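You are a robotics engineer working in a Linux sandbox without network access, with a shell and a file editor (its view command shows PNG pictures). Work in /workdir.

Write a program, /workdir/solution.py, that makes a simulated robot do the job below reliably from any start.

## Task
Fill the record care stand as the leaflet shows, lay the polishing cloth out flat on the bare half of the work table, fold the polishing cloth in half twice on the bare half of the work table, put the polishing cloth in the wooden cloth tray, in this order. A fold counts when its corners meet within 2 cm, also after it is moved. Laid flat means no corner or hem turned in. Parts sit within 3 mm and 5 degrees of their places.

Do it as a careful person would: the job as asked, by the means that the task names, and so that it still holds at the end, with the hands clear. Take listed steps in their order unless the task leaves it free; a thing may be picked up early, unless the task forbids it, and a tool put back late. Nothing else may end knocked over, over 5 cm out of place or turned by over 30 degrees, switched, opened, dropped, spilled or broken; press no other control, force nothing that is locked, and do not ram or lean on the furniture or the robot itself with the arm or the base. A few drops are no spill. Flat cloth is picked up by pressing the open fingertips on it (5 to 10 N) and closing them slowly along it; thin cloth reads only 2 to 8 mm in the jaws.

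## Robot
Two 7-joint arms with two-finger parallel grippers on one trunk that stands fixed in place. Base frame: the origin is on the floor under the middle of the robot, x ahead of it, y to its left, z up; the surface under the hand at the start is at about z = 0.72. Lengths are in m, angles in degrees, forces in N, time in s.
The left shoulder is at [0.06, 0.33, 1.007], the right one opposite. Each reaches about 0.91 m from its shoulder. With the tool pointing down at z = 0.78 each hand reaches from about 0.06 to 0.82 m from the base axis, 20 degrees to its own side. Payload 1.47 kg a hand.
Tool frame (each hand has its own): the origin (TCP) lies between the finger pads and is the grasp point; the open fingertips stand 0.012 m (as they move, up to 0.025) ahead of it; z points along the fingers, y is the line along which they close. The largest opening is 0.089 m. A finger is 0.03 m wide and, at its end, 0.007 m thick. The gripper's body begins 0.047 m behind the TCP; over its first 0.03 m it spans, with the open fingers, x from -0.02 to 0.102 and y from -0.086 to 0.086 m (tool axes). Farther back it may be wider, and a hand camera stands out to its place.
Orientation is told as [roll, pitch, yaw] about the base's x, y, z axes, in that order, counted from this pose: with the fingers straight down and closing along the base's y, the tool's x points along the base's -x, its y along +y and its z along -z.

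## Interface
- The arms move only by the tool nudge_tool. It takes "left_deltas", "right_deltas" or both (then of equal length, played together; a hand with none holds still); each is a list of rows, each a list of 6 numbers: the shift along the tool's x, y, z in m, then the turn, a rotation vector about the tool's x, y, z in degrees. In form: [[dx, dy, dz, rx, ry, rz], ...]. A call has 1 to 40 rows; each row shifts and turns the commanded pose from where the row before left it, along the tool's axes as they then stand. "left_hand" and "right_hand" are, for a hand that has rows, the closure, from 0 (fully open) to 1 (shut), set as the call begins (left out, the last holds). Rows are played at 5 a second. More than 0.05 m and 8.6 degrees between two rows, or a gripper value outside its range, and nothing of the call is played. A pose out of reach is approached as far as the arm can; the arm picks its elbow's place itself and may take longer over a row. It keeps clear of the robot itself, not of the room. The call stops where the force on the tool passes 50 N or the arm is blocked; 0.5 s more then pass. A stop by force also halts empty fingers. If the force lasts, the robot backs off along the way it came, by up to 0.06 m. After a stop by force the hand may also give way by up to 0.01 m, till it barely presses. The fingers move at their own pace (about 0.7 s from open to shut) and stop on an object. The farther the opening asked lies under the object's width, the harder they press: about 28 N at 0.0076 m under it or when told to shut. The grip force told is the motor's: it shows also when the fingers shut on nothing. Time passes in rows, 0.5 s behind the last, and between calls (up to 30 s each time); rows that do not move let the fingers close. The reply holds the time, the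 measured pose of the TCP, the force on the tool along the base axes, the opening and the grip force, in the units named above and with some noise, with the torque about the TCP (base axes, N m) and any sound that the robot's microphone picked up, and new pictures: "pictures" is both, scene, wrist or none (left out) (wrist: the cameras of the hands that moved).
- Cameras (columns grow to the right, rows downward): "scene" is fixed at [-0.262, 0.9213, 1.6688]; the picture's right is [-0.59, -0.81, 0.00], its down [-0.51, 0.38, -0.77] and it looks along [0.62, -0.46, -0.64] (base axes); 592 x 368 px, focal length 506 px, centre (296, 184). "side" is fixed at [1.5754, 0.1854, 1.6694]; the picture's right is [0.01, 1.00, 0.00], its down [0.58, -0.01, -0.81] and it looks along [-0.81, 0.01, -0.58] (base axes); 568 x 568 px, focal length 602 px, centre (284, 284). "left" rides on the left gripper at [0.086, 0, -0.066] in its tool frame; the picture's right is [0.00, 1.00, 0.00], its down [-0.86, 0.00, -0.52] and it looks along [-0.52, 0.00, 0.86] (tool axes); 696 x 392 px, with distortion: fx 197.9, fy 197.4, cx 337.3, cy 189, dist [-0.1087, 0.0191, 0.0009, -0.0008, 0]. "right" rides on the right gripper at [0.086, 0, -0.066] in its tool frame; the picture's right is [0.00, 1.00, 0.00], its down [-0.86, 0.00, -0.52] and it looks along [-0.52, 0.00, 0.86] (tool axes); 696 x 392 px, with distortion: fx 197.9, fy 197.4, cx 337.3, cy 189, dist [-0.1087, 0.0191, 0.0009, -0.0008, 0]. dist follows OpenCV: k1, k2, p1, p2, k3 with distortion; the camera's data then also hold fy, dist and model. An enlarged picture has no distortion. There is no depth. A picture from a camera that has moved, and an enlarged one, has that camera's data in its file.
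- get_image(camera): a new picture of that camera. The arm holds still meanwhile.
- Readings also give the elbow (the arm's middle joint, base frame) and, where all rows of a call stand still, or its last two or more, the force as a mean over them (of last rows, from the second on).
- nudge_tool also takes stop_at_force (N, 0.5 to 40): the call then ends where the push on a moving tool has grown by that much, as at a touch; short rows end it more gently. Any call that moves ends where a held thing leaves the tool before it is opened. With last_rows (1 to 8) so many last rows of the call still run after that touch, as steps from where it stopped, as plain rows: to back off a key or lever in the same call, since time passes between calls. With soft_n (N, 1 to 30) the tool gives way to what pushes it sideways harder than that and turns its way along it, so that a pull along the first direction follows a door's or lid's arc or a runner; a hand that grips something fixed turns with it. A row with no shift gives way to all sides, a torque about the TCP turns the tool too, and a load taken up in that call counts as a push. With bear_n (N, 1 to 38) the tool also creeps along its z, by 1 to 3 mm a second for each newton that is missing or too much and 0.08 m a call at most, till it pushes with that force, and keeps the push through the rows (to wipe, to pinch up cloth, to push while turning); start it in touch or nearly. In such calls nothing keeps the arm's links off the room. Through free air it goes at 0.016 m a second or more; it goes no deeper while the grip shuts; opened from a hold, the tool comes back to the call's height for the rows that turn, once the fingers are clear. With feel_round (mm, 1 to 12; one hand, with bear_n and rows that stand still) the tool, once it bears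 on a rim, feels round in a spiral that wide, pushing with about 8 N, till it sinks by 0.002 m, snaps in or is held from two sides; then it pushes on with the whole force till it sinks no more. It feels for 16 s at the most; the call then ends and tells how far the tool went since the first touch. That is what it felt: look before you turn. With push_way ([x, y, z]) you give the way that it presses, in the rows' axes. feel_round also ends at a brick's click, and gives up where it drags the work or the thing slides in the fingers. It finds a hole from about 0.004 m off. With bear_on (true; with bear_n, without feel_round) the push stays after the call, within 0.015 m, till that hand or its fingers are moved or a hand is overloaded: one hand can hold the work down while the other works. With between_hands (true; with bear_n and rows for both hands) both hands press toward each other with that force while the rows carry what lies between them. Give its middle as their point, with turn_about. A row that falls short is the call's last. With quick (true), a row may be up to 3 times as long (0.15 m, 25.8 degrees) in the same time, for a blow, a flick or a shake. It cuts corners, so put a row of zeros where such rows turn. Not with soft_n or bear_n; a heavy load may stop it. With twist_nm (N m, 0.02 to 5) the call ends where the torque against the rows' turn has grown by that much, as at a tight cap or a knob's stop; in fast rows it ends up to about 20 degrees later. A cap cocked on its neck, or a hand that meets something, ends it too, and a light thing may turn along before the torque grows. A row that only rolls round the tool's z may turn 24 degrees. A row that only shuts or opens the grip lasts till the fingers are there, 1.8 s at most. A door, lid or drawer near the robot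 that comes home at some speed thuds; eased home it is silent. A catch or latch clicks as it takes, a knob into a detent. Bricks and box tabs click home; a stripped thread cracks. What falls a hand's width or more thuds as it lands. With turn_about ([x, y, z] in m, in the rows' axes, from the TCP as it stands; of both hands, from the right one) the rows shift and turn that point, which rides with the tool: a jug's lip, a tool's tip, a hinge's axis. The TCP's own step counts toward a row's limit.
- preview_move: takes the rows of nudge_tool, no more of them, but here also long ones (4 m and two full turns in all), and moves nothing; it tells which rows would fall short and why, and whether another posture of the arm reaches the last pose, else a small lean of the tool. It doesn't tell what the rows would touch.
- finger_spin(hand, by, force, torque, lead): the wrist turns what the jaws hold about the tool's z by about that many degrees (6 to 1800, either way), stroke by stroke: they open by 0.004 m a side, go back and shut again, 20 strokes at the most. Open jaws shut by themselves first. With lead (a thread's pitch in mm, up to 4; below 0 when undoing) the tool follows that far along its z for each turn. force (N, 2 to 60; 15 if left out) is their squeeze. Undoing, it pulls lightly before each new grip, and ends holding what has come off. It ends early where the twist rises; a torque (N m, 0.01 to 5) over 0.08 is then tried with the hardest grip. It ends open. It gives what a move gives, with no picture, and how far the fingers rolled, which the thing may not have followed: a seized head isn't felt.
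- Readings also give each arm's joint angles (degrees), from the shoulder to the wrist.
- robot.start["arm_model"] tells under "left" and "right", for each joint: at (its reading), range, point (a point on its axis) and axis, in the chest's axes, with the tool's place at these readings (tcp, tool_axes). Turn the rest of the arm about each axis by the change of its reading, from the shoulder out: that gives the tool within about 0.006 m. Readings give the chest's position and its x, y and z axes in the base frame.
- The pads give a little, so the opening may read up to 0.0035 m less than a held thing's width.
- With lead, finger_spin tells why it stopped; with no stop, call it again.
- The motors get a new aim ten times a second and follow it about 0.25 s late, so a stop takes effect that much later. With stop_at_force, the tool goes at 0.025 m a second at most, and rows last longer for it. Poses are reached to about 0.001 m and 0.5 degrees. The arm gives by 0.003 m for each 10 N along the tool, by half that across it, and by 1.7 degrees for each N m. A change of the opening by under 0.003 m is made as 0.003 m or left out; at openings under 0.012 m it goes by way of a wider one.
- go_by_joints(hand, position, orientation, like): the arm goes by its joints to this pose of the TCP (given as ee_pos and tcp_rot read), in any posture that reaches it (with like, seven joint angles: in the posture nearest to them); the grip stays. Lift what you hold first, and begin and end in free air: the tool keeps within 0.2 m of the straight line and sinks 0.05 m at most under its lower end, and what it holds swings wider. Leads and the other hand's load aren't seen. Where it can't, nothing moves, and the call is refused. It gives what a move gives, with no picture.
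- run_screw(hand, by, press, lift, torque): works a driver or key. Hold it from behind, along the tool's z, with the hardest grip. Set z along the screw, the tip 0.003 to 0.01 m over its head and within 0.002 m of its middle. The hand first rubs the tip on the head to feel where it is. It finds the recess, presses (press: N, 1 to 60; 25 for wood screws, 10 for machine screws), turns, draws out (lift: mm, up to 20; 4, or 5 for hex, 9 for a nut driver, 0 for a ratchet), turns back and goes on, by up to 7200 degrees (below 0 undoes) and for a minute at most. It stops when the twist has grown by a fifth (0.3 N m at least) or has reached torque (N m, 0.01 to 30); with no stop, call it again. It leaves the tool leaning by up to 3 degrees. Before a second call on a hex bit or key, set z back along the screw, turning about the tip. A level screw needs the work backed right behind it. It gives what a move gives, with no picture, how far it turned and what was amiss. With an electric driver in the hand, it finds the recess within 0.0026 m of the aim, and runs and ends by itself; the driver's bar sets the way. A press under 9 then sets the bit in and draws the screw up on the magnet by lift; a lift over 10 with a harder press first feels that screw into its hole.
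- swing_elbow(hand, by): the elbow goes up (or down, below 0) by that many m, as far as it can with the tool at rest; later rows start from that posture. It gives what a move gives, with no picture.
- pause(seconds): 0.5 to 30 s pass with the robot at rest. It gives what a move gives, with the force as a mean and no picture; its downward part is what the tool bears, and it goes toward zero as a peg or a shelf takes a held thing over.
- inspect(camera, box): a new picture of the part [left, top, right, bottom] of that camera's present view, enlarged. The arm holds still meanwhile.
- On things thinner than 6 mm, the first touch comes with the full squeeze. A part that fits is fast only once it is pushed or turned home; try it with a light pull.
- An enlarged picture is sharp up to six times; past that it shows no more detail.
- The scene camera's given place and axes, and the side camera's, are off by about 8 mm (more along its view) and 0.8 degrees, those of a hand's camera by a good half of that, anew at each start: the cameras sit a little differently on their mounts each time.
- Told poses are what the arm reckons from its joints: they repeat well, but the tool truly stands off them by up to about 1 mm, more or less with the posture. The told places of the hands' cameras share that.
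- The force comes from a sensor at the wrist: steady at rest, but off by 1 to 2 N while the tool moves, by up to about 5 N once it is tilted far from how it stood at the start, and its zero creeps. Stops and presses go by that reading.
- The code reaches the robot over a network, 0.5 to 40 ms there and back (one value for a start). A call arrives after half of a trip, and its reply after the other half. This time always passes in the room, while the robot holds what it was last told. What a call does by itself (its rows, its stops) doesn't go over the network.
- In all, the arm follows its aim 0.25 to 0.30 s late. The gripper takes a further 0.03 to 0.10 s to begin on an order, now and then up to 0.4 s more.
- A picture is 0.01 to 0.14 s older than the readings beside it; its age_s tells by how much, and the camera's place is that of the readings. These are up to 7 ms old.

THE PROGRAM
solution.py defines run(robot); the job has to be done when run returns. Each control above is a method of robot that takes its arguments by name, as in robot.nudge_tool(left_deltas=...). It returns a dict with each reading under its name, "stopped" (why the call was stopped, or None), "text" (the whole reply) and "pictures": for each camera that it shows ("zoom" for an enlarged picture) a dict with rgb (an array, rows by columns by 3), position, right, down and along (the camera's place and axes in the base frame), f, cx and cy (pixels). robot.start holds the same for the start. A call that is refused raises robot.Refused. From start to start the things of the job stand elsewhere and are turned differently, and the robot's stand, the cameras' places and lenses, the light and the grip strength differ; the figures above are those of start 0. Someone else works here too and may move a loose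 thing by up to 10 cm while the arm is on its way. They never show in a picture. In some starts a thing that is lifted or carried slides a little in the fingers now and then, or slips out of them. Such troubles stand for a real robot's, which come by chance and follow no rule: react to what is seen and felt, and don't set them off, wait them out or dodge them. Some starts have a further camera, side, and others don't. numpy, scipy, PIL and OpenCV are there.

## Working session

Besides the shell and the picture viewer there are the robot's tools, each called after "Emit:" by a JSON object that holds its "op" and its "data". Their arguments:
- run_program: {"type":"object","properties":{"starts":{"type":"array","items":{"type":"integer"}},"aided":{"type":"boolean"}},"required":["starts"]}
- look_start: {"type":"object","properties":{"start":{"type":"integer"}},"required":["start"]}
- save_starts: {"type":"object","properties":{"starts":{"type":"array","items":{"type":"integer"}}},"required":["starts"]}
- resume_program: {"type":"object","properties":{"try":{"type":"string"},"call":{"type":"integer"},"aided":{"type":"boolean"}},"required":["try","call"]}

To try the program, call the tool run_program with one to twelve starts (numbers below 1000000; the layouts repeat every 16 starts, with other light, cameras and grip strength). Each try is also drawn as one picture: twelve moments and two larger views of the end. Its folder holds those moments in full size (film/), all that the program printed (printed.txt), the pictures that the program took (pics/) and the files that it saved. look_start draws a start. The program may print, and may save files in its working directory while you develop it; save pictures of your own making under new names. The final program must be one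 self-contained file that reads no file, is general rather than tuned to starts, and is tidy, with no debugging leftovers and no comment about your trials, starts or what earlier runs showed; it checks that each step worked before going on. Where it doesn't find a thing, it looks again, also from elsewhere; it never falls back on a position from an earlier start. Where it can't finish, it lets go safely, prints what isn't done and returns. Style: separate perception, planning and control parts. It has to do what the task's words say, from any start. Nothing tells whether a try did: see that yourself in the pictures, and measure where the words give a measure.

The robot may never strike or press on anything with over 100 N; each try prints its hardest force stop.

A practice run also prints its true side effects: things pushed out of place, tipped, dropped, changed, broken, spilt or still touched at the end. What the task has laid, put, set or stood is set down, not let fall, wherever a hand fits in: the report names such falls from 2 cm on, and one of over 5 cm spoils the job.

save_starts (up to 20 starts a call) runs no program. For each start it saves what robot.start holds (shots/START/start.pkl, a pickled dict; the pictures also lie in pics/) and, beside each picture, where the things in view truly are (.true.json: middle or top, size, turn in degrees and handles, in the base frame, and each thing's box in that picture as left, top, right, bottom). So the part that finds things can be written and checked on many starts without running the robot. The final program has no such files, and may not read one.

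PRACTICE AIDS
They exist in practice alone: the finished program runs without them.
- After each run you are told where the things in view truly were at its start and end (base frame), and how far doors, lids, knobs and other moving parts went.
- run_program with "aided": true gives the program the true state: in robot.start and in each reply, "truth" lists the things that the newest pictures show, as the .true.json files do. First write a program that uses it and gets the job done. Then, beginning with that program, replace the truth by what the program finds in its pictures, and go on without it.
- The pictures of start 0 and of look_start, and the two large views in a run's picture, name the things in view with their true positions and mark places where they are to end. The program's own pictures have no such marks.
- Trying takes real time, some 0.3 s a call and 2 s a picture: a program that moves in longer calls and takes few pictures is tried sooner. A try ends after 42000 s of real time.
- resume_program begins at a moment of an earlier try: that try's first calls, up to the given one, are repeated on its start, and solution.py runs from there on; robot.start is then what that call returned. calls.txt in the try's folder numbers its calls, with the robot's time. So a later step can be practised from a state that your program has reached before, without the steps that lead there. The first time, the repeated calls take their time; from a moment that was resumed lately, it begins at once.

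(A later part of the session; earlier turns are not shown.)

```bash
cd /workdir; python sq.py 099 2>&1 | cut -c1-260 | head -60; for d in runs/099_start*; do echo $d; grep TRUE $d/log.txt | tail -1; done
```

```text
099_start100 [94:21] out [109:34] spr [133:70] [137:72] NEAR [169:97] smooth [189:100] F1 [209:52 f1 m317] shift [217:51 f1 m317] F2 [241:26 f2 m15] settle [257:25 f2 m11] shift [267:25 f2 m11] put_away [283:26 f2 m7] INTRAY  real 3475
099_start101 [104:21] out [122:44] spr [145:69] [149:70] NEAR [183:99] F1 [202:50 f1 m313] shift [210:50 f1 m314] shift [218:50 f1 m312] F2 !nothing [240:48 f1 m310] straighten [248:49 f1 m316] shift [256:50 f1 m317] F2 !nothing [277:47 f1 m308] unfold out [29
099_start102 [112:21] out !nothing [134:22] out [151:43] spr [169:76] [173:77] NEAR [205:98] F1 [224:50 f1 m318] shift [232:49 f1 m316] straighten [240:51 f1 m318] shift [248:50 f1 m316] F2 [271:26 f2 m17] settle [287:26 f2 m15] shift [296:27 f2 m15] put_away 
099_start103 [94:21] out [113:38] spr [141:66] [145:67] NEAR [180:98] smooth [200:100] F1 [219:52 f1 m319] shift [227:50 f1 m319] F2 [252:26 f2 m19] settle [268:26 f2 m18] shift [278:26 f2 m17] put_away [294:26 f2 m10] INTRAY  real 4074
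099_start106 [98:21] out [113:36] spr [135:74] [139:75] NEAR [171:98] F1 [190:52 f1 m317] shift [198:50 f1 m317] shift [207:50 f1 m314] F2 [231:26 f2 m9] settle [247:26 f2 m9] shift [256:26 f2 m10] put_away [272:26 f2 m7] INTRAY  real 3132
099_start109 [99:21] out [114:33] spr [132:27] spr [155:37] out [173:46] spr [194:82] [198:83] NEAR [228:97] smooth [249:98] wipe [260:94] turn_over [276:83] NEAR [308:100] F1 [326:52 f1 m317] shift [334:51 f1 m315] F2 [358:26 f2 m22] settle [374:27 f2 m21] sh
099_start110 [101:21] out [120:37] spr [142:43] spr [164:44] out [183:35] spr [205:56] spr [228:77] NEAR [261:98] smooth [281:100] wipe [293:100] F1 [312:51 f1 m318] shift [320:49 f1 m318] straighten [328:51 f1 m319] shift [336:49 f1 m318] unfold out [355:35] 
099_start111 [105:21] out [124:37] spr [147:52] spr [172:84] NEAR [205:97] smooth [226:99] F1 [245:51 f1 m316] shift [253:51 f1 m316] F2 [276:26 f2 m20] settle [292:26 f2 m21] shift [301:26 f2 m20] put_away [317:26 f2 m20] INTRAY  real 4176
099_start96 [103:21] out [119:35] spr [140:82] [144:83] NEAR [178:84] SWING [225:90] pull [234:99] F1 [253:51 f1 m314] shift [261:51 f1 m313] F2 [283:26 f2 m21] settle [299:26 f2 m18] shift [308:26 f2 m18] put_away [324:26 f2 m16] INTRAY  real 4447
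099_start97 [107:21] out [126:33] spr [151:69] [155:70] NEAR [186:99] smooth [206:99] F1 [226:52 f1 m320] shift [234:52 f1 m317] F2 !nothing [258:48 f1 m311] straighten [267:51 f1 m320] shift [275:50 f1 m320] F2 [300:26 f2 m17] settle [316:26 f2 m12] shift [32
099_start98 [94:21] out [113:37] spr [136:66] spr [161:87] NEAR [194:90] smooth [214:90] pull [223:88] SWING [271:90] pull [280:91] smooth [300:93] SWING [345:96]  real 4815
099_start99 [99:21] out !nothing [124:22] out [143:34] spr [166:50] spr [190:27] out !nothing [213:28] loosen out !the cloth is out of reach !the cloth is out of reach [219:28] out [238:28] spr [263:63] [267:64] NEAR [302:94] SWING [348:100]  real 5759
runs/099_start100
534.1   TRUE [[232, -238, 9], [228, -243, 6], [230, -238, 7], [231, -240, 8]] open 0.26 top 21 sides [2. 7. 5. 2.] MEET 7
runs/099_start101
650.6   TRUE [[306, 133, 1], [312, -97, 6], [334, -107, 21], [78, 20, 1]] open 0.48 top 41 sides [255. 230.  28. 287.] MEET 287
runs/099_start102
592.4   TRUE [[206, -273, 11], [207, -280, 6], [207, -273, 6], [204, -273, 10]] open 0.26 top 19 sides [2. 9. 7. 5.] MEET 9
runs/099_start103
562.3   TRUE [[226, -263, 14], [225, -269, 6], [224, -263, 6], [222, -262, 13]] open 0.26 top 19 sides [ 4. 10.  6.  7.] MEET 10
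runs/099_start106
500.9   TRUE [[224, -249, 8], [221, -255, 6], [218, -250, 6], [222, -250, 7]] open 0.26 top 19 sides [2. 7. 6. 4.] MEET 7
runs/099_start109
752.6   TRUE [[206, -249, 7], [197, -263, 19], [209, -261, 6], [205, -249, 6]] open 0.27 top 19 sides [ 1. 21. 18. 13.] MEET 21
runs/099_start110
738.5   TRUE [[39, 132, 1], [113, -104, 14], [282, -150, 1], [295, 132, 8]] open 0.66 top 41 sides [256. 247. 176. 282.] MEET 372
runs/099_start111
598.9   TRUE [[214, -257, 25], [218, -262, 6], [220, -257, 7], [211, -264, 21]] open 0.26 top 25 sides [ 9. 20.  5. 18.] MEET 20
runs/099_start96
604.5   TRUE [[230, -289, 7], [231, -292, 6], [236, -296, 6], [224, -295, 17]] open 0.26 top 20 sides [13.  3.  6. 16.] MEET 16
runs/099_start97
651.6   TRUE [[229, -267, 12], [224, -270, 6], [225, -268, 7], [224, -270, 11]] open 0.26 top 22 sides [6. 8. 2. 5.] MEET 8
runs/099_start98
618.6   TRUE [[11, -130, 1], [325, -139, 1], [325, 174, 1], [18, 141, 1]] open 0.96 top 14 sides [271. 314. 313. 309.] MEET 437
runs/099_start99
654.5   TRUE [[26, 145, 1], [340, 122, 1], [324, -187, 1], [11, -169, 1]] open 1.0 top 9 sides [314. 315. 309. 314.] MEET 446
```

```bash
cd /workdir; for s in 109 111 96; do echo == $s; grep -E "TRUE|> " runs/099_start$s/log.txt | tail -16 | cut -c1-170; ls runs/099_start$s/s*state.png | tail -4; done; cat pk.py
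```

```text
== 109
570.1 > fold_first
602.8   TRUE [[19, -159, 1], [30, -149, 12], [20, 154, 2], [17, 158, 1]] open 0.52 top 12 sides [317.  18. 303.   5.] MEET 317
602.8 > shift
621.9   TRUE [[15, 28, 1], [26, 18, 12], [326, 41, 2], [330, 45, 1]] open 0.51 top 12 sides [315.  18. 301.   6.] MEET 315
621.9 > fold_second
647.2   TRUE [[41, -2, 1], [52, -13, 12], [303, 10, 2], [307, 14, 1]] open 0.44 top 34 sides [266.  19. 252.   6.] MEET 266
649.0   TRUE [[53, 4, 1], [63, -8, 12], [293, 13, 2], [298, 17, 1]] open 0.42 top 36 sides [245.  19. 231.   6.] MEET 245
670.8   TRUE [[27, -4, 2], [36, -16, 15], [45, -2, 1], [28, -5, 1]] open 0.26 top 16 sides [ 2. 20. 22. 17.] MEET 22
670.8 > settle
686.3   TRUE [[34, -5, 2], [47, -17, 14], [52, -3, 1], [34, -6, 1]] open 0.25 top 25 sides [ 1. 21. 20. 18.] MEET 21
697.9   TRUE [[122, -11, 2], [136, -22, 14], [139, -8, 1], [123, -12, 1]] open 0.27 top 15 sides [ 2. 21. 19. 16.] MEET 21
697.9 > shift
717.5   TRUE [[200, -22, 2], [191, -37, 14], [205, -38, 1], [199, -22, 1]] open 0.26 top 15 sides [ 1. 21. 19. 17.] MEET 21
717.5 > put_away
738.1   TRUE [[201, -29, 2], [192, -44, 14], [206, -45, 1], [200, -30, 1]] open 0.25 top 22 sides [ 2. 21. 19. 16.] MEET 21
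752.6   TRUE [[206, -249, 7], [197, -263, 19], [209, -261, 6], [205, -249, 6]] open 0.27 top 19 sides [ 1. 21. 18. 13.] MEET 21
runs/099_start109/s358_state.png
runs/099_start109/s374_state.png
runs/099_start109/s383_state.png
runs/099_start109/s399_state.png
== 111
452.8   TRUE [[22, -158, 15], [18, 154, 2], [18, 158, 1], [23, -150, 11]] open 0.51 top 15 sides [  9. 312.   4. 308.] MEET 316
452.8 > shift
472.4   TRUE [[16, 23, 16], [327, 43, 2], [331, 43, 1], [24, 22, 13]] open 0.51 top 16 sides [  9. 312.   4. 308.] MEET 316
472.4 > fold_second
497.1   TRUE [[44, -6, 16], [299, 13, 2], [302, 14, 1], [51, -7, 12]] open 0.44 top 42 sides [  8. 256.   3. 252.] MEET 259
498.9   TRUE [[52, -3, 16], [291, 15, 2], [295, 16, 1], [58, -5, 13]] open 0.41 top 43 sides [  7. 240.   4. 238.] MEET 244
521.2   TRUE [[31, -10, 18], [42, -8, 1], [31, -7, 1], [33, -17, 15]] open 0.26 top 18 sides [ 8. 20. 11. 17.] MEET 20
521.2 > settle
536.3   TRUE [[41, -12, 20], [51, -9, 1], [39, -7, 1], [43, -18, 16]] open 0.25 top 22 sides [ 7. 22. 12. 19.] MEET 22
547.3   TRUE [[129, -15, 20], [137, -11, 1], [126, -11, 1], [131, -21, 16]] open 0.26 top 20 sides [ 7. 21. 11. 19.] MEET 21
547.3 > shift
566.8   TRUE [[232, -38, 19], [236, -46, 1], [236, -36, 1], [226, -40, 15]] open 0.26 top 19 sides [ 7. 20. 10. 18.] MEET 20
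566.8 > put_away
583.8   TRUE [[232, -47, 19], [236, -55, 1], [237, -45, 1], [226, -49, 16]] open 0.25 top 19 sides [ 7. 20. 10. 19.] MEET 20
598.9   TRUE [[214, -257, 25], [218, -262, 6], [220, -257, 7], [211, -264, 21]] open 0.26 top 25 sides [ 9. 20.  5. 18.] MEET 20
598.9   > INTRAY
runs/099_start111/s276_state.png
runs/099_start111/s292_state.png
runs/099_start111/s301_state.png
runs/099_start111/s317_state.png
== 96
464.3   TRUE [[21, -158, 1], [22, 154, 1], [18, 156, 2], [26, -152, 10]] open 0.51 top 10 sides [ 12. 312.   5. 308.] MEET 314
464.3 > shift
483.6   TRUE [[15, 25, 1], [327, 39, 1], [328, 42, 2], [21, 21, 10]] open 0.51 top 10 sides [ 12. 312.   3. 308.] MEET 313
483.6 > fold_second
507.3   TRUE [[38, -5, 1], [302, 8, 1], [303, 12, 2], [44, -9, 10]] open 0.44 top 34 sides [ 12. 264.   4. 260.] MEET 265
509.3   TRUE [[54, 4, 1], [295, 11, 1], [296, 15, 2], [61, 0, 10]] open 0.43 top 34 sides [ 12. 241.   4. 236.] MEET 242
530.6   TRUE [[27, -8, 1], [35, -5, 1], [44, 1, 1], [33, -13, 12]] open 0.26 top 15 sides [13.  9. 11. 21.] MEET 21
530.6 > settle
545.1   TRUE [[38, -8, 1], [45, -5, 1], [54, 1, 1], [46, -13, 12]] open 0.25 top 24 sides [14.  8. 11. 20.] MEET 20
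555.7   TRUE [[124, -13, 1], [128, -10, 1], [136, -4, 1], [131, -17, 12]] open 0.26 top 16 sides [14.  5. 10. 18.] MEET 18
555.7 > shift
574.9   TRUE [[261, -63, 1], [263, -66, 1], [269, -75, 1], [256, -70, 12]] open 0.26 top 15 sides [14.  4. 11. 18.] MEET 18
574.9 > put_away
590.4   TRUE [[260, -69, 1], [261, -72, 1], [267, -81, 1], [254, -76, 12]] open 0.25 top 27 sides [14.  3. 11. 18.] MEET 18
604.5   TRUE [[230, -289, 7], [231, -292, 6], [236, -296, 6], [224, -295, 17]] open 0.26 top 20 sides [13.  3.  6. 16.] MEET 16
604.5   > INTRAY
runs/099_start96/s283_state.png
runs/099_start96/s299_state.png
runs/099_start96/s308_state.png
runs/099_start96/s324_state.png
import glob,cv2,numpy as np,sys,re,ast,pickle
from lib import *
# raw zoom of packets after fold 2: pk.py RUN.. 
ims=[]
for d in sorted(sum([glob.glob('runs/'+p+'*') for p in sys.argv[3:]],[])):
    try: L=open(d+'/log.txt').read().split('\n')
    except: continue
    last=None
    for i,l in enumerate(L):
        m=re.search(r'#(\d+) look left',l)
        if m: last=int(m.group(1))
        if 'SEEN f2' in l:
            f=glob.glob(d+'/s%03d_state.png'%last)
            if not f: continue
            c=np.array(re.search(r'\[([^\]]*)\]',l).group(1).split(),float)
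            meet=re.search(r'top (\d+).*MEET (\d+)',L[i+1])
            ims.append((d,last,c,meet.groups()))
k=float(sys.argv[1]); cols=int(sys.argv[2]); out=[]
for d,n,c,meet in ims:
    s=int(d.split('start')[1]); b=pickle.load(open('cache/bench%d.pkl'%s,'rb')); fr=Pose(b[2],b[3])
    p=pickle.load(open(d+'/v%03d.pkl'%n,'rb')); cam=Camera(); cam.mount,cam.gains=p[2],p[3]
    v=View(p[0],cam,[])
    pl=Plan(fr.carrying(Pose([c[0]/1000,c[1]/1000,0.006])),0.105,0.001/k)
    im=pl.of(v,v.rgb)[::-1,::-1,::-1].astype(np.uint8).copy()
    cv2.putText(im,'%s %d top%s m%s'%(d[5:].replace('_start',':'),n,*meet),(2,11),0,.38,(255,255,255),1); out.append(im)
out+=[0*out[0]]*(-len(out)%cols)
cv2.imwrite('v/a.png',np.vstack([np.hstack(out[i:i+cols]) for i in range(0,len(out),cols)]))
```

```bash
cd /workdir; python pk.py 1.6 4 099_start109 099_start111 099_start96; python - <<'E'
import cv2
print(cv2.imread('/workdir/v/a.png').shape)
E
```

```text
(1011, 1348, 3)
```

View /workdir/v/a.png

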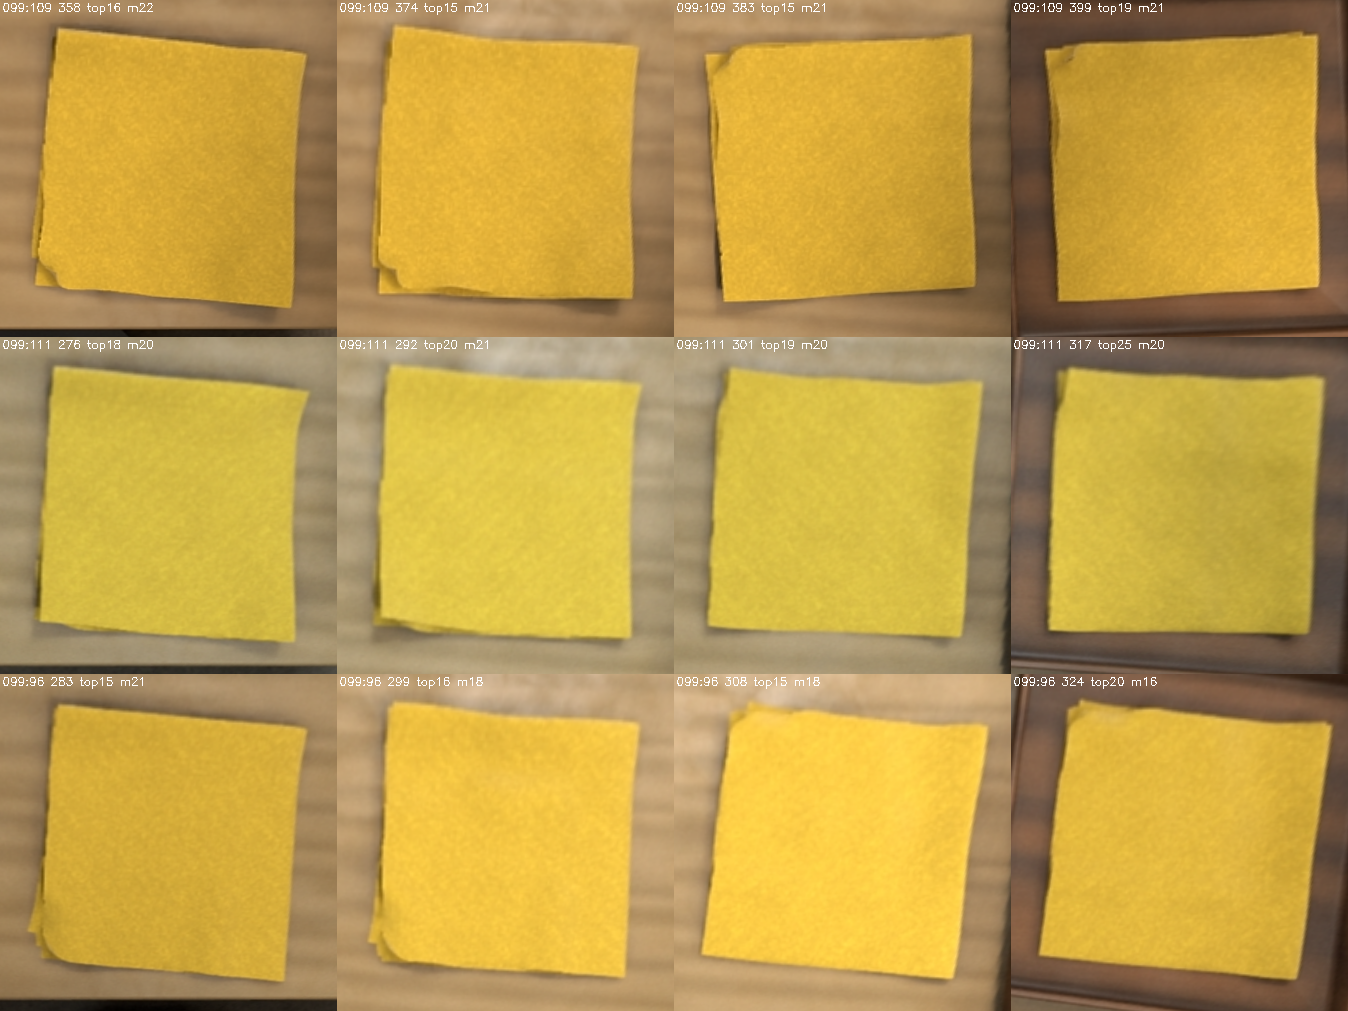

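```bash
cd /workdir; grep -n -A22 "> wipe" runs/099_start110/log.txt | cut -c1-220; grep -B3 "> wipe" runs/099_start110/log.txt | cut -c1-260;  echo; grep -E "TRUE|> |SEEN" runs/099_start109/log.txt | sed -n '/NEAR\|lift_by/,$p' | head -24 | cut -c1-240
```

```text
357:512.7 > wipe
358-516.7 #282 nudge 16 {'left_hand': 1.0} l [498.2 339.5 778.6] [-0.1 -0.1 90. ] gap 0.0 g20 F[-0.3  0.1  0.3] 
359-517.4 #283 nudge 1  l [498.  339.9 774.3] [-0.1 -0.1 90. ] gap 0.0 g20 F[-0.7  0.   0.1] 
360-519.2 #284 nudge 6  l [498.1 338.7 748.9] [-0.1 -0.1 90. ] gap 0.0 g20 F[-0.4 -0.1  0.2] 
361-520.1 #285 nudge 2 {'bear_n': 4} l [498.9 339.1 745.8] [-0.1 -0.2 90. ] gap 0.0 g20 F[-0.5 -0.1  0.9] 
362-521.1 #286 nudge 2 {'bear_n': 4} l [498.9 339.  745.6] [-0.2 -0.2 90. ] gap 0.0 g21 F[-0.8 -0.5  5. ] 
363-524.8 #287 nudge 16 {'right_hand': 1.0} r [398.2 104.  779.7] [  0.4   0.1 -90.1] gap 0.0 g22 F[-0.3  0.3  0.1] 
364-525.6 #288 nudge 1  r [396.9 103.5 774.7] [ -0.1   0.2 -90.1] gap 0.0 g21 F[-0.3  0.1  0. ] 
365-527.3 #289 nudge 6  r [396.1 103.4 747.9] [ -0.2  -0.2 -90.1] gap 0.0 g21 F[-0.4 -0.4  0.2] 
366-530.5 #290 nudge 13  r [323.   33.7 747.7] [  0.    0.  -90.1] gap 0.0 g21 F[ 0.1  0.3 -0.2] 
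367-532.0 #291 nudge 5  l [498.5 339.3 823.5] [-0.1 -0.2 90. ] gap 0.0 g20 F[-0.6 -0.1  0.2] r [323.4  33.7 827.2] [  0.    0.  -90.1] gap 0.0 g22 F[-0.1  0.4 -0.3] 
368-537.0 #292 nudge 22 {'left_hand': 1.0} l [ 481.6  201.4 1080.2] [-0.4 -3.  -0.1] gap 0.0 g20 F[-0.3  0.4  0.4] r [ 358.3 -360.  1050.8] [  0.1   0.1 -50. ] gap 0.0 g22 F[-0.4  0.3 -0.2] 
369-537.0 #293 look left
370-537.0   SEEN f0 area 1.02 [171.4  -3. ] -2.0 sides [-3. -4. -5. -3.] [ 2. -2.  1. -2.] corners [ 7. -5.  2.  2.] faults [6.9 3.  4.1 2.1] hem (-2, 274) ['lift', 'smooth', 'wipe'] skew -1.1
371-537.0   TRUE [[323, -164, 12], [17, -144, 20], [19, 160, 1], [335, 148, 1]] open 1.0 top 20 sides [312. 307. 305. 316.] MEET 444
372-537.0 > fold_first
373-542.0 #294 nudge 21 {'left_hand': 0.48, 'right_hand': 0.48} l [497.8 327.2 778.3] [ 0.  -0.1 87.8] gap 45.9 g0 F[-0.6  0.1  0.3] r [489.5  66.2 776.5] [ -0.1  -0.2 -92.2] gap 45.6 g0 F[-0.3  0.2  0.1] 
374-542.0 #295 look left
375-542.0   DISAGREE 0.0 cm2
376-542.9 #296 nudge 1  l [497.7 325.9 773.3] [ 0.  -0.1 87.7] gap 45.9 g0 F[-0.5  0.3  0.4] r [487.4  67.7 773.7] [  0.   -0.2 -92.2] gap 45.6 g0 F[-0.3  0.   0.3] 
377-544.6 #297 nudge 6  l [496.9 326.5 747. ] [ 0.  -0.2 87.8] gap 45.9 g0 F[-0.4  0.1  0.4] r [488.5  66.8 747.2] [  0.1   0.3 -92.2] gap 45.6 g0 F[-0.3  0.   0.2] 
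378-545.6 #298 nudge 2 {'bear_n': 10} l [498.4 326.1 744.3] [ 0.   0.  88.2] gap 46.8 g2 F[-2.3  1.3 12.4] r [489.8  67.6 745.1] [  0.1   0.4 -92.3] gap 45.9 g2 F[-2.  -0.9  9.8] 
379-546.7 #299 nudge 3 {'bear_n': 10} l [499.3 326.  744.4] [ 0.3 -0.3 88.2] gap 46.8 g2 F[-1.7 -0.3 10.8] r [489.8  67.6 745.1] [  0.1   0.4 -92.3] gap 45.9 g1 F[-1.7 -0.7  9.8] 
512.7 #281 look left
512.7   SEEN f0 area 1.01 [174.5  -0.4] -0.9 sides [-4. -3. -4. -2.] [10. 11.  0.  1.] corners [25. -5.  2.  2.] faults [24.8  2.9  3.4  3.4] hem (-1, 246) ['lift', 'smooth'] skew 5.6
512.7   TRUE [[329, -160, 11], [36, -125, 19], [19, 160, 1], [334, 153, 1]] open 1.0 top 19 sides [313. 295. 286. 315.] MEET 446
512.7 > wipe

367.3 > lift_by_near_hem
420.5   SEEN f0 area 1.00 [185.7  -2.4] 1.6 sides [-3. -3. -6. -2.] [3. 8. 5. 3.] corners [ 2. 22.  6.  3.] faults [ 3.8 21.8  6.   5.3] hem (2, 279) ['lift'] skew -1.8
420.5   TRUE [[34, -165, 1], [330, -133, 1], [341, 150, 1], [27, 151, 4]] open 0.97 top 12 sides [316. 298. 283. 314.] MEET 440
420.5 > smooth
456.2   SEEN f0 area 1.01 [176.6  -3.2] -0.5 sides [-4. -4. -4. -2.] [3. 0. 1. 2.] corners [ 2. 12.  3.  2.] faults [ 3.3 12.1  3.1  4.6] hem (0, 278) ['lift', 'smooth'] skew 0.3
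456.2   TRUE [[18, -159, 1], [317, -149, 1], [336, 148, 1], [22, 155, 4]] open 0.98 top 7 sides [314. 299. 298. 314.] MEET 442
456.2 > wipe
479.0   SEEN f0 area 0.96 [190.4   5.4] 5.8 sides [-2. -4. -3. -1.] [ 5.  3. 11. 15.] corners [ 5. 13. 22.  5.] faults [ 6.1 13.1 21.6  7.2] hem (6, 276) ['lift', 'smooth', 'wipe'] skew 16.5
479.0   TRUE [[54, -165, 1], [344, -124, 1], [325, 156, 1], [23, 146, 4]] open 0.94 top 10 sides [313. 293. 281. 302.] MEET 420
479.0 > turn_over
515.8   SEEN f0 area 0.85 [192.6  -2.1] 0.8 sides [-3. -4. 41. -2.] [ 5. 26. 51. 21.] corners [ 8. 46. 41.  8.] faults [ 8.4 53.3 53.2  7.8] hem (-1, 263) ['lift', 'smooth', 'wipe', 'turn'] skew -11.6
515.8   TRUE [[259, -158, 1], [48, -154, 11], [37, 148, 1], [257, 155, 3]] open 0.83 top 11 sides [313. 211. 302. 220.] MEET 378
515.8 > lift_by_near_hem
570.1   SEEN f0 area 1.01 [181.2  -7.8] 1.3 sides [-3. -3. -4. -3.] [2. 2. 1. 3.] corners [10.  2.  2.  7.] faults [10.1  3.6  3.5  6.7] hem (1, 261) ['lift', 'smooth', 'wipe', 'turn', 'lift'] skew -6.7
570.1   TRUE [[343, -161, 1], [37, -159, 11], [24, 142, 1], [338, 151, 1]] open 1.0 top 11 sides [312. 306. 301. 314.] MEET 440
570.1 > fold_first
602.8   SEEN f1 area 0.51 [95.1  0.3] 0.3 sides [-3. -2. -4. -2.] [2. 1. 2. 1.] corners [3. 2. 1. 3.] excess [1.9 1.1] uneven 0.017
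602.8   TRUE [[19, -159, 1], [30, -149, 12], [20, 154, 2], [17, 158, 1]] open 0.52 top 12 sides [317.  18. 303.   5.] MEET 317
602.8 > shift
621.9   SEEN f1 area 0.50 [178.5 -39.6] -86.8 sides [-2. -3. -3. -2.] [3. 2. 3. 3.] corners [3. 2. 0. 5.] excess [0.5 0.6] uneven 0.016
621.9   TRUE [[15, 28, 1], [26, 18, 12], [326, 41, 2], [330, 45, 1]] open 0.51 top 12 sides [315.  18. 301.   6.] MEET 315
621.9 > fold_second
647.2   TRUE [[41, -2, 1], [52, -13, 12], [303, 10, 2], [307, 14, 1]] open 0.44 top 34 sides [266.  19. 252.   6.] MEET 266
649.0   TRUE [[53, 4, 1], [63, -8, 12], [293, 13, 2], [298, 17, 1]] open 0.42 top 36 sides [245.  19. 231.   6.] MEET 245
```

```bash
cd /workdir; grep -E "TRUE|> " runs/099_start111/log.txt | sed -n '/take_by/,$p' | head -30 | cut -c1-200; ls runs | grep 042; grep -E "TRUE|bear_n" runs/042*/log.txt | cut -c1-220 | head -40
```

```text
205.6 > take_by
236.4   TRUE [[261, -133, 1], [169, -9, 2], [148, -119, 6], [131, -296, 51]] open 0.37 top 64 sides [214. 155. 112. 184.] MEET 294
236.4 > spread_by
276.7   TRUE [[126, -116, 1], [258, 172, 1], [172, 57, 7], [281, -150, 17]] open 0.52 top 29 sides [160. 316. 143. 235.] MEET 323
276.7 > spread_by
323.6   TRUE [[110, -199, 1], [20, 99, 1], [324, 173, 1], [268, -100, 12]] open 0.84 top 22 sides [187. 311. 313. 279.] MEET 429
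323.6 > lift_by_near_hem
381.4   TRUE [[27, -164, 1], [27, 151, 1], [342, 143, 1], [331, -137, 6]] open 0.97 top 15 sides [305. 315. 315. 280.] MEET 439
381.4 > smooth
417.5   TRUE [[22, -162, 1], [21, 151, 1], [337, 155, 1], [334, -149, 3]] open 0.99 top 14 sides [312. 313. 316. 304.] MEET 446
417.5 > fold_first
452.8   TRUE [[22, -158, 15], [18, 154, 2], [18, 158, 1], [23, -150, 11]] open 0.51 top 15 sides [  9. 312.   4. 308.] MEET 316
452.8 > shift
472.4   TRUE [[16, 23, 16], [327, 43, 2], [331, 43, 1], [24, 22, 13]] open 0.51 top 16 sides [  9. 312.   4. 308.] MEET 316
472.4 > fold_second
497.1   TRUE [[44, -6, 16], [299, 13, 2], [302, 14, 1], [51, -7, 12]] open 0.44 top 42 sides [  8. 256.   3. 252.] MEET 259
498.9   TRUE [[52, -3, 16], [291, 15, 2], [295, 16, 1], [58, -5, 13]] open 0.41 top 43 sides [  7. 240.   4. 238.] MEET 244
521.2   TRUE [[31, -10, 18], [42, -8, 1], [31, -7, 1], [33, -17, 15]] open 0.26 top 18 sides [ 8. 20. 11. 17.] MEET 20
521.2 > settle
536.3   TRUE [[41, -12, 20], [51, -9, 1], [39, -7, 1], [43, -18, 16]] open 0.25 top 22 sides [ 7. 22. 12. 19.] MEET 22
547.3   TRUE [[129, -15, 20], [137, -11, 1], [126, -11, 1], [131, -21, 16]] open 0.26 top 20 sides [ 7. 21. 11. 19.] MEET 21
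547.3 > shift
566.8   TRUE [[232, -38, 19], [236, -46, 1], [236, -36, 1], [226, -40, 15]] open 0.26 top 19 sides [ 7. 20. 10. 18.] MEET 20
566.8 > put_away
583.8   TRUE [[232, -47, 19], [236, -55, 1], [237, -45, 1], [226, -49, 16]] open 0.25 top 19 sides [ 7. 20. 10. 19.] MEET 20
598.9   TRUE [[214, -257, 25], [218, -262, 6], [220, -257, 7], [211, -264, 21]] open 0.26 top 25 sides [ 9. 20.  5. 18.] MEET 20
598.9   > INTRAY
042_start8
157.2 #7 nudge 2 {'bear_n': 12} r [692.9   6.2 745.8] [  2.1  -1.7 -20. ] gap 0.0 g20 F[-0.6 -0.2  9.8] 
165.4 #13 nudge 2 {'bear_n': 8} r [571.4  46.7 745.3] [  0.2   0.3 -90.3] gap 0.0 g20 F[-0.3 -0.9  7.1] 
170.8 #16 nudge 2 {'bear_n': 2} l [460.3 277.  745.9] [ 0.1  0.1 90. ] gap 0.0 g20 F[-0.2  0.5  0.4] 
171.8 #17 nudge 2 {'bear_n': 2} l [460.5 277.  745.4] [ 0.   0.1 90. ] gap 0.0 g20 F[-0.5  0.4  1.5] 
174.5 #18 nudge 11 {'bear_n': 2} l [390.2 292.4 745.4] [-0.1  0.1 90. ] gap 0.0 g20 F[ 0.2 -0.4  1. ] 
185.4   TRUE [[32, -152, 3], [-1, 130, 1], [275, 172, 1], [338, -128, 1]] open 0.9 top 15 sides [306.9 283.8 279.  306.3]
```

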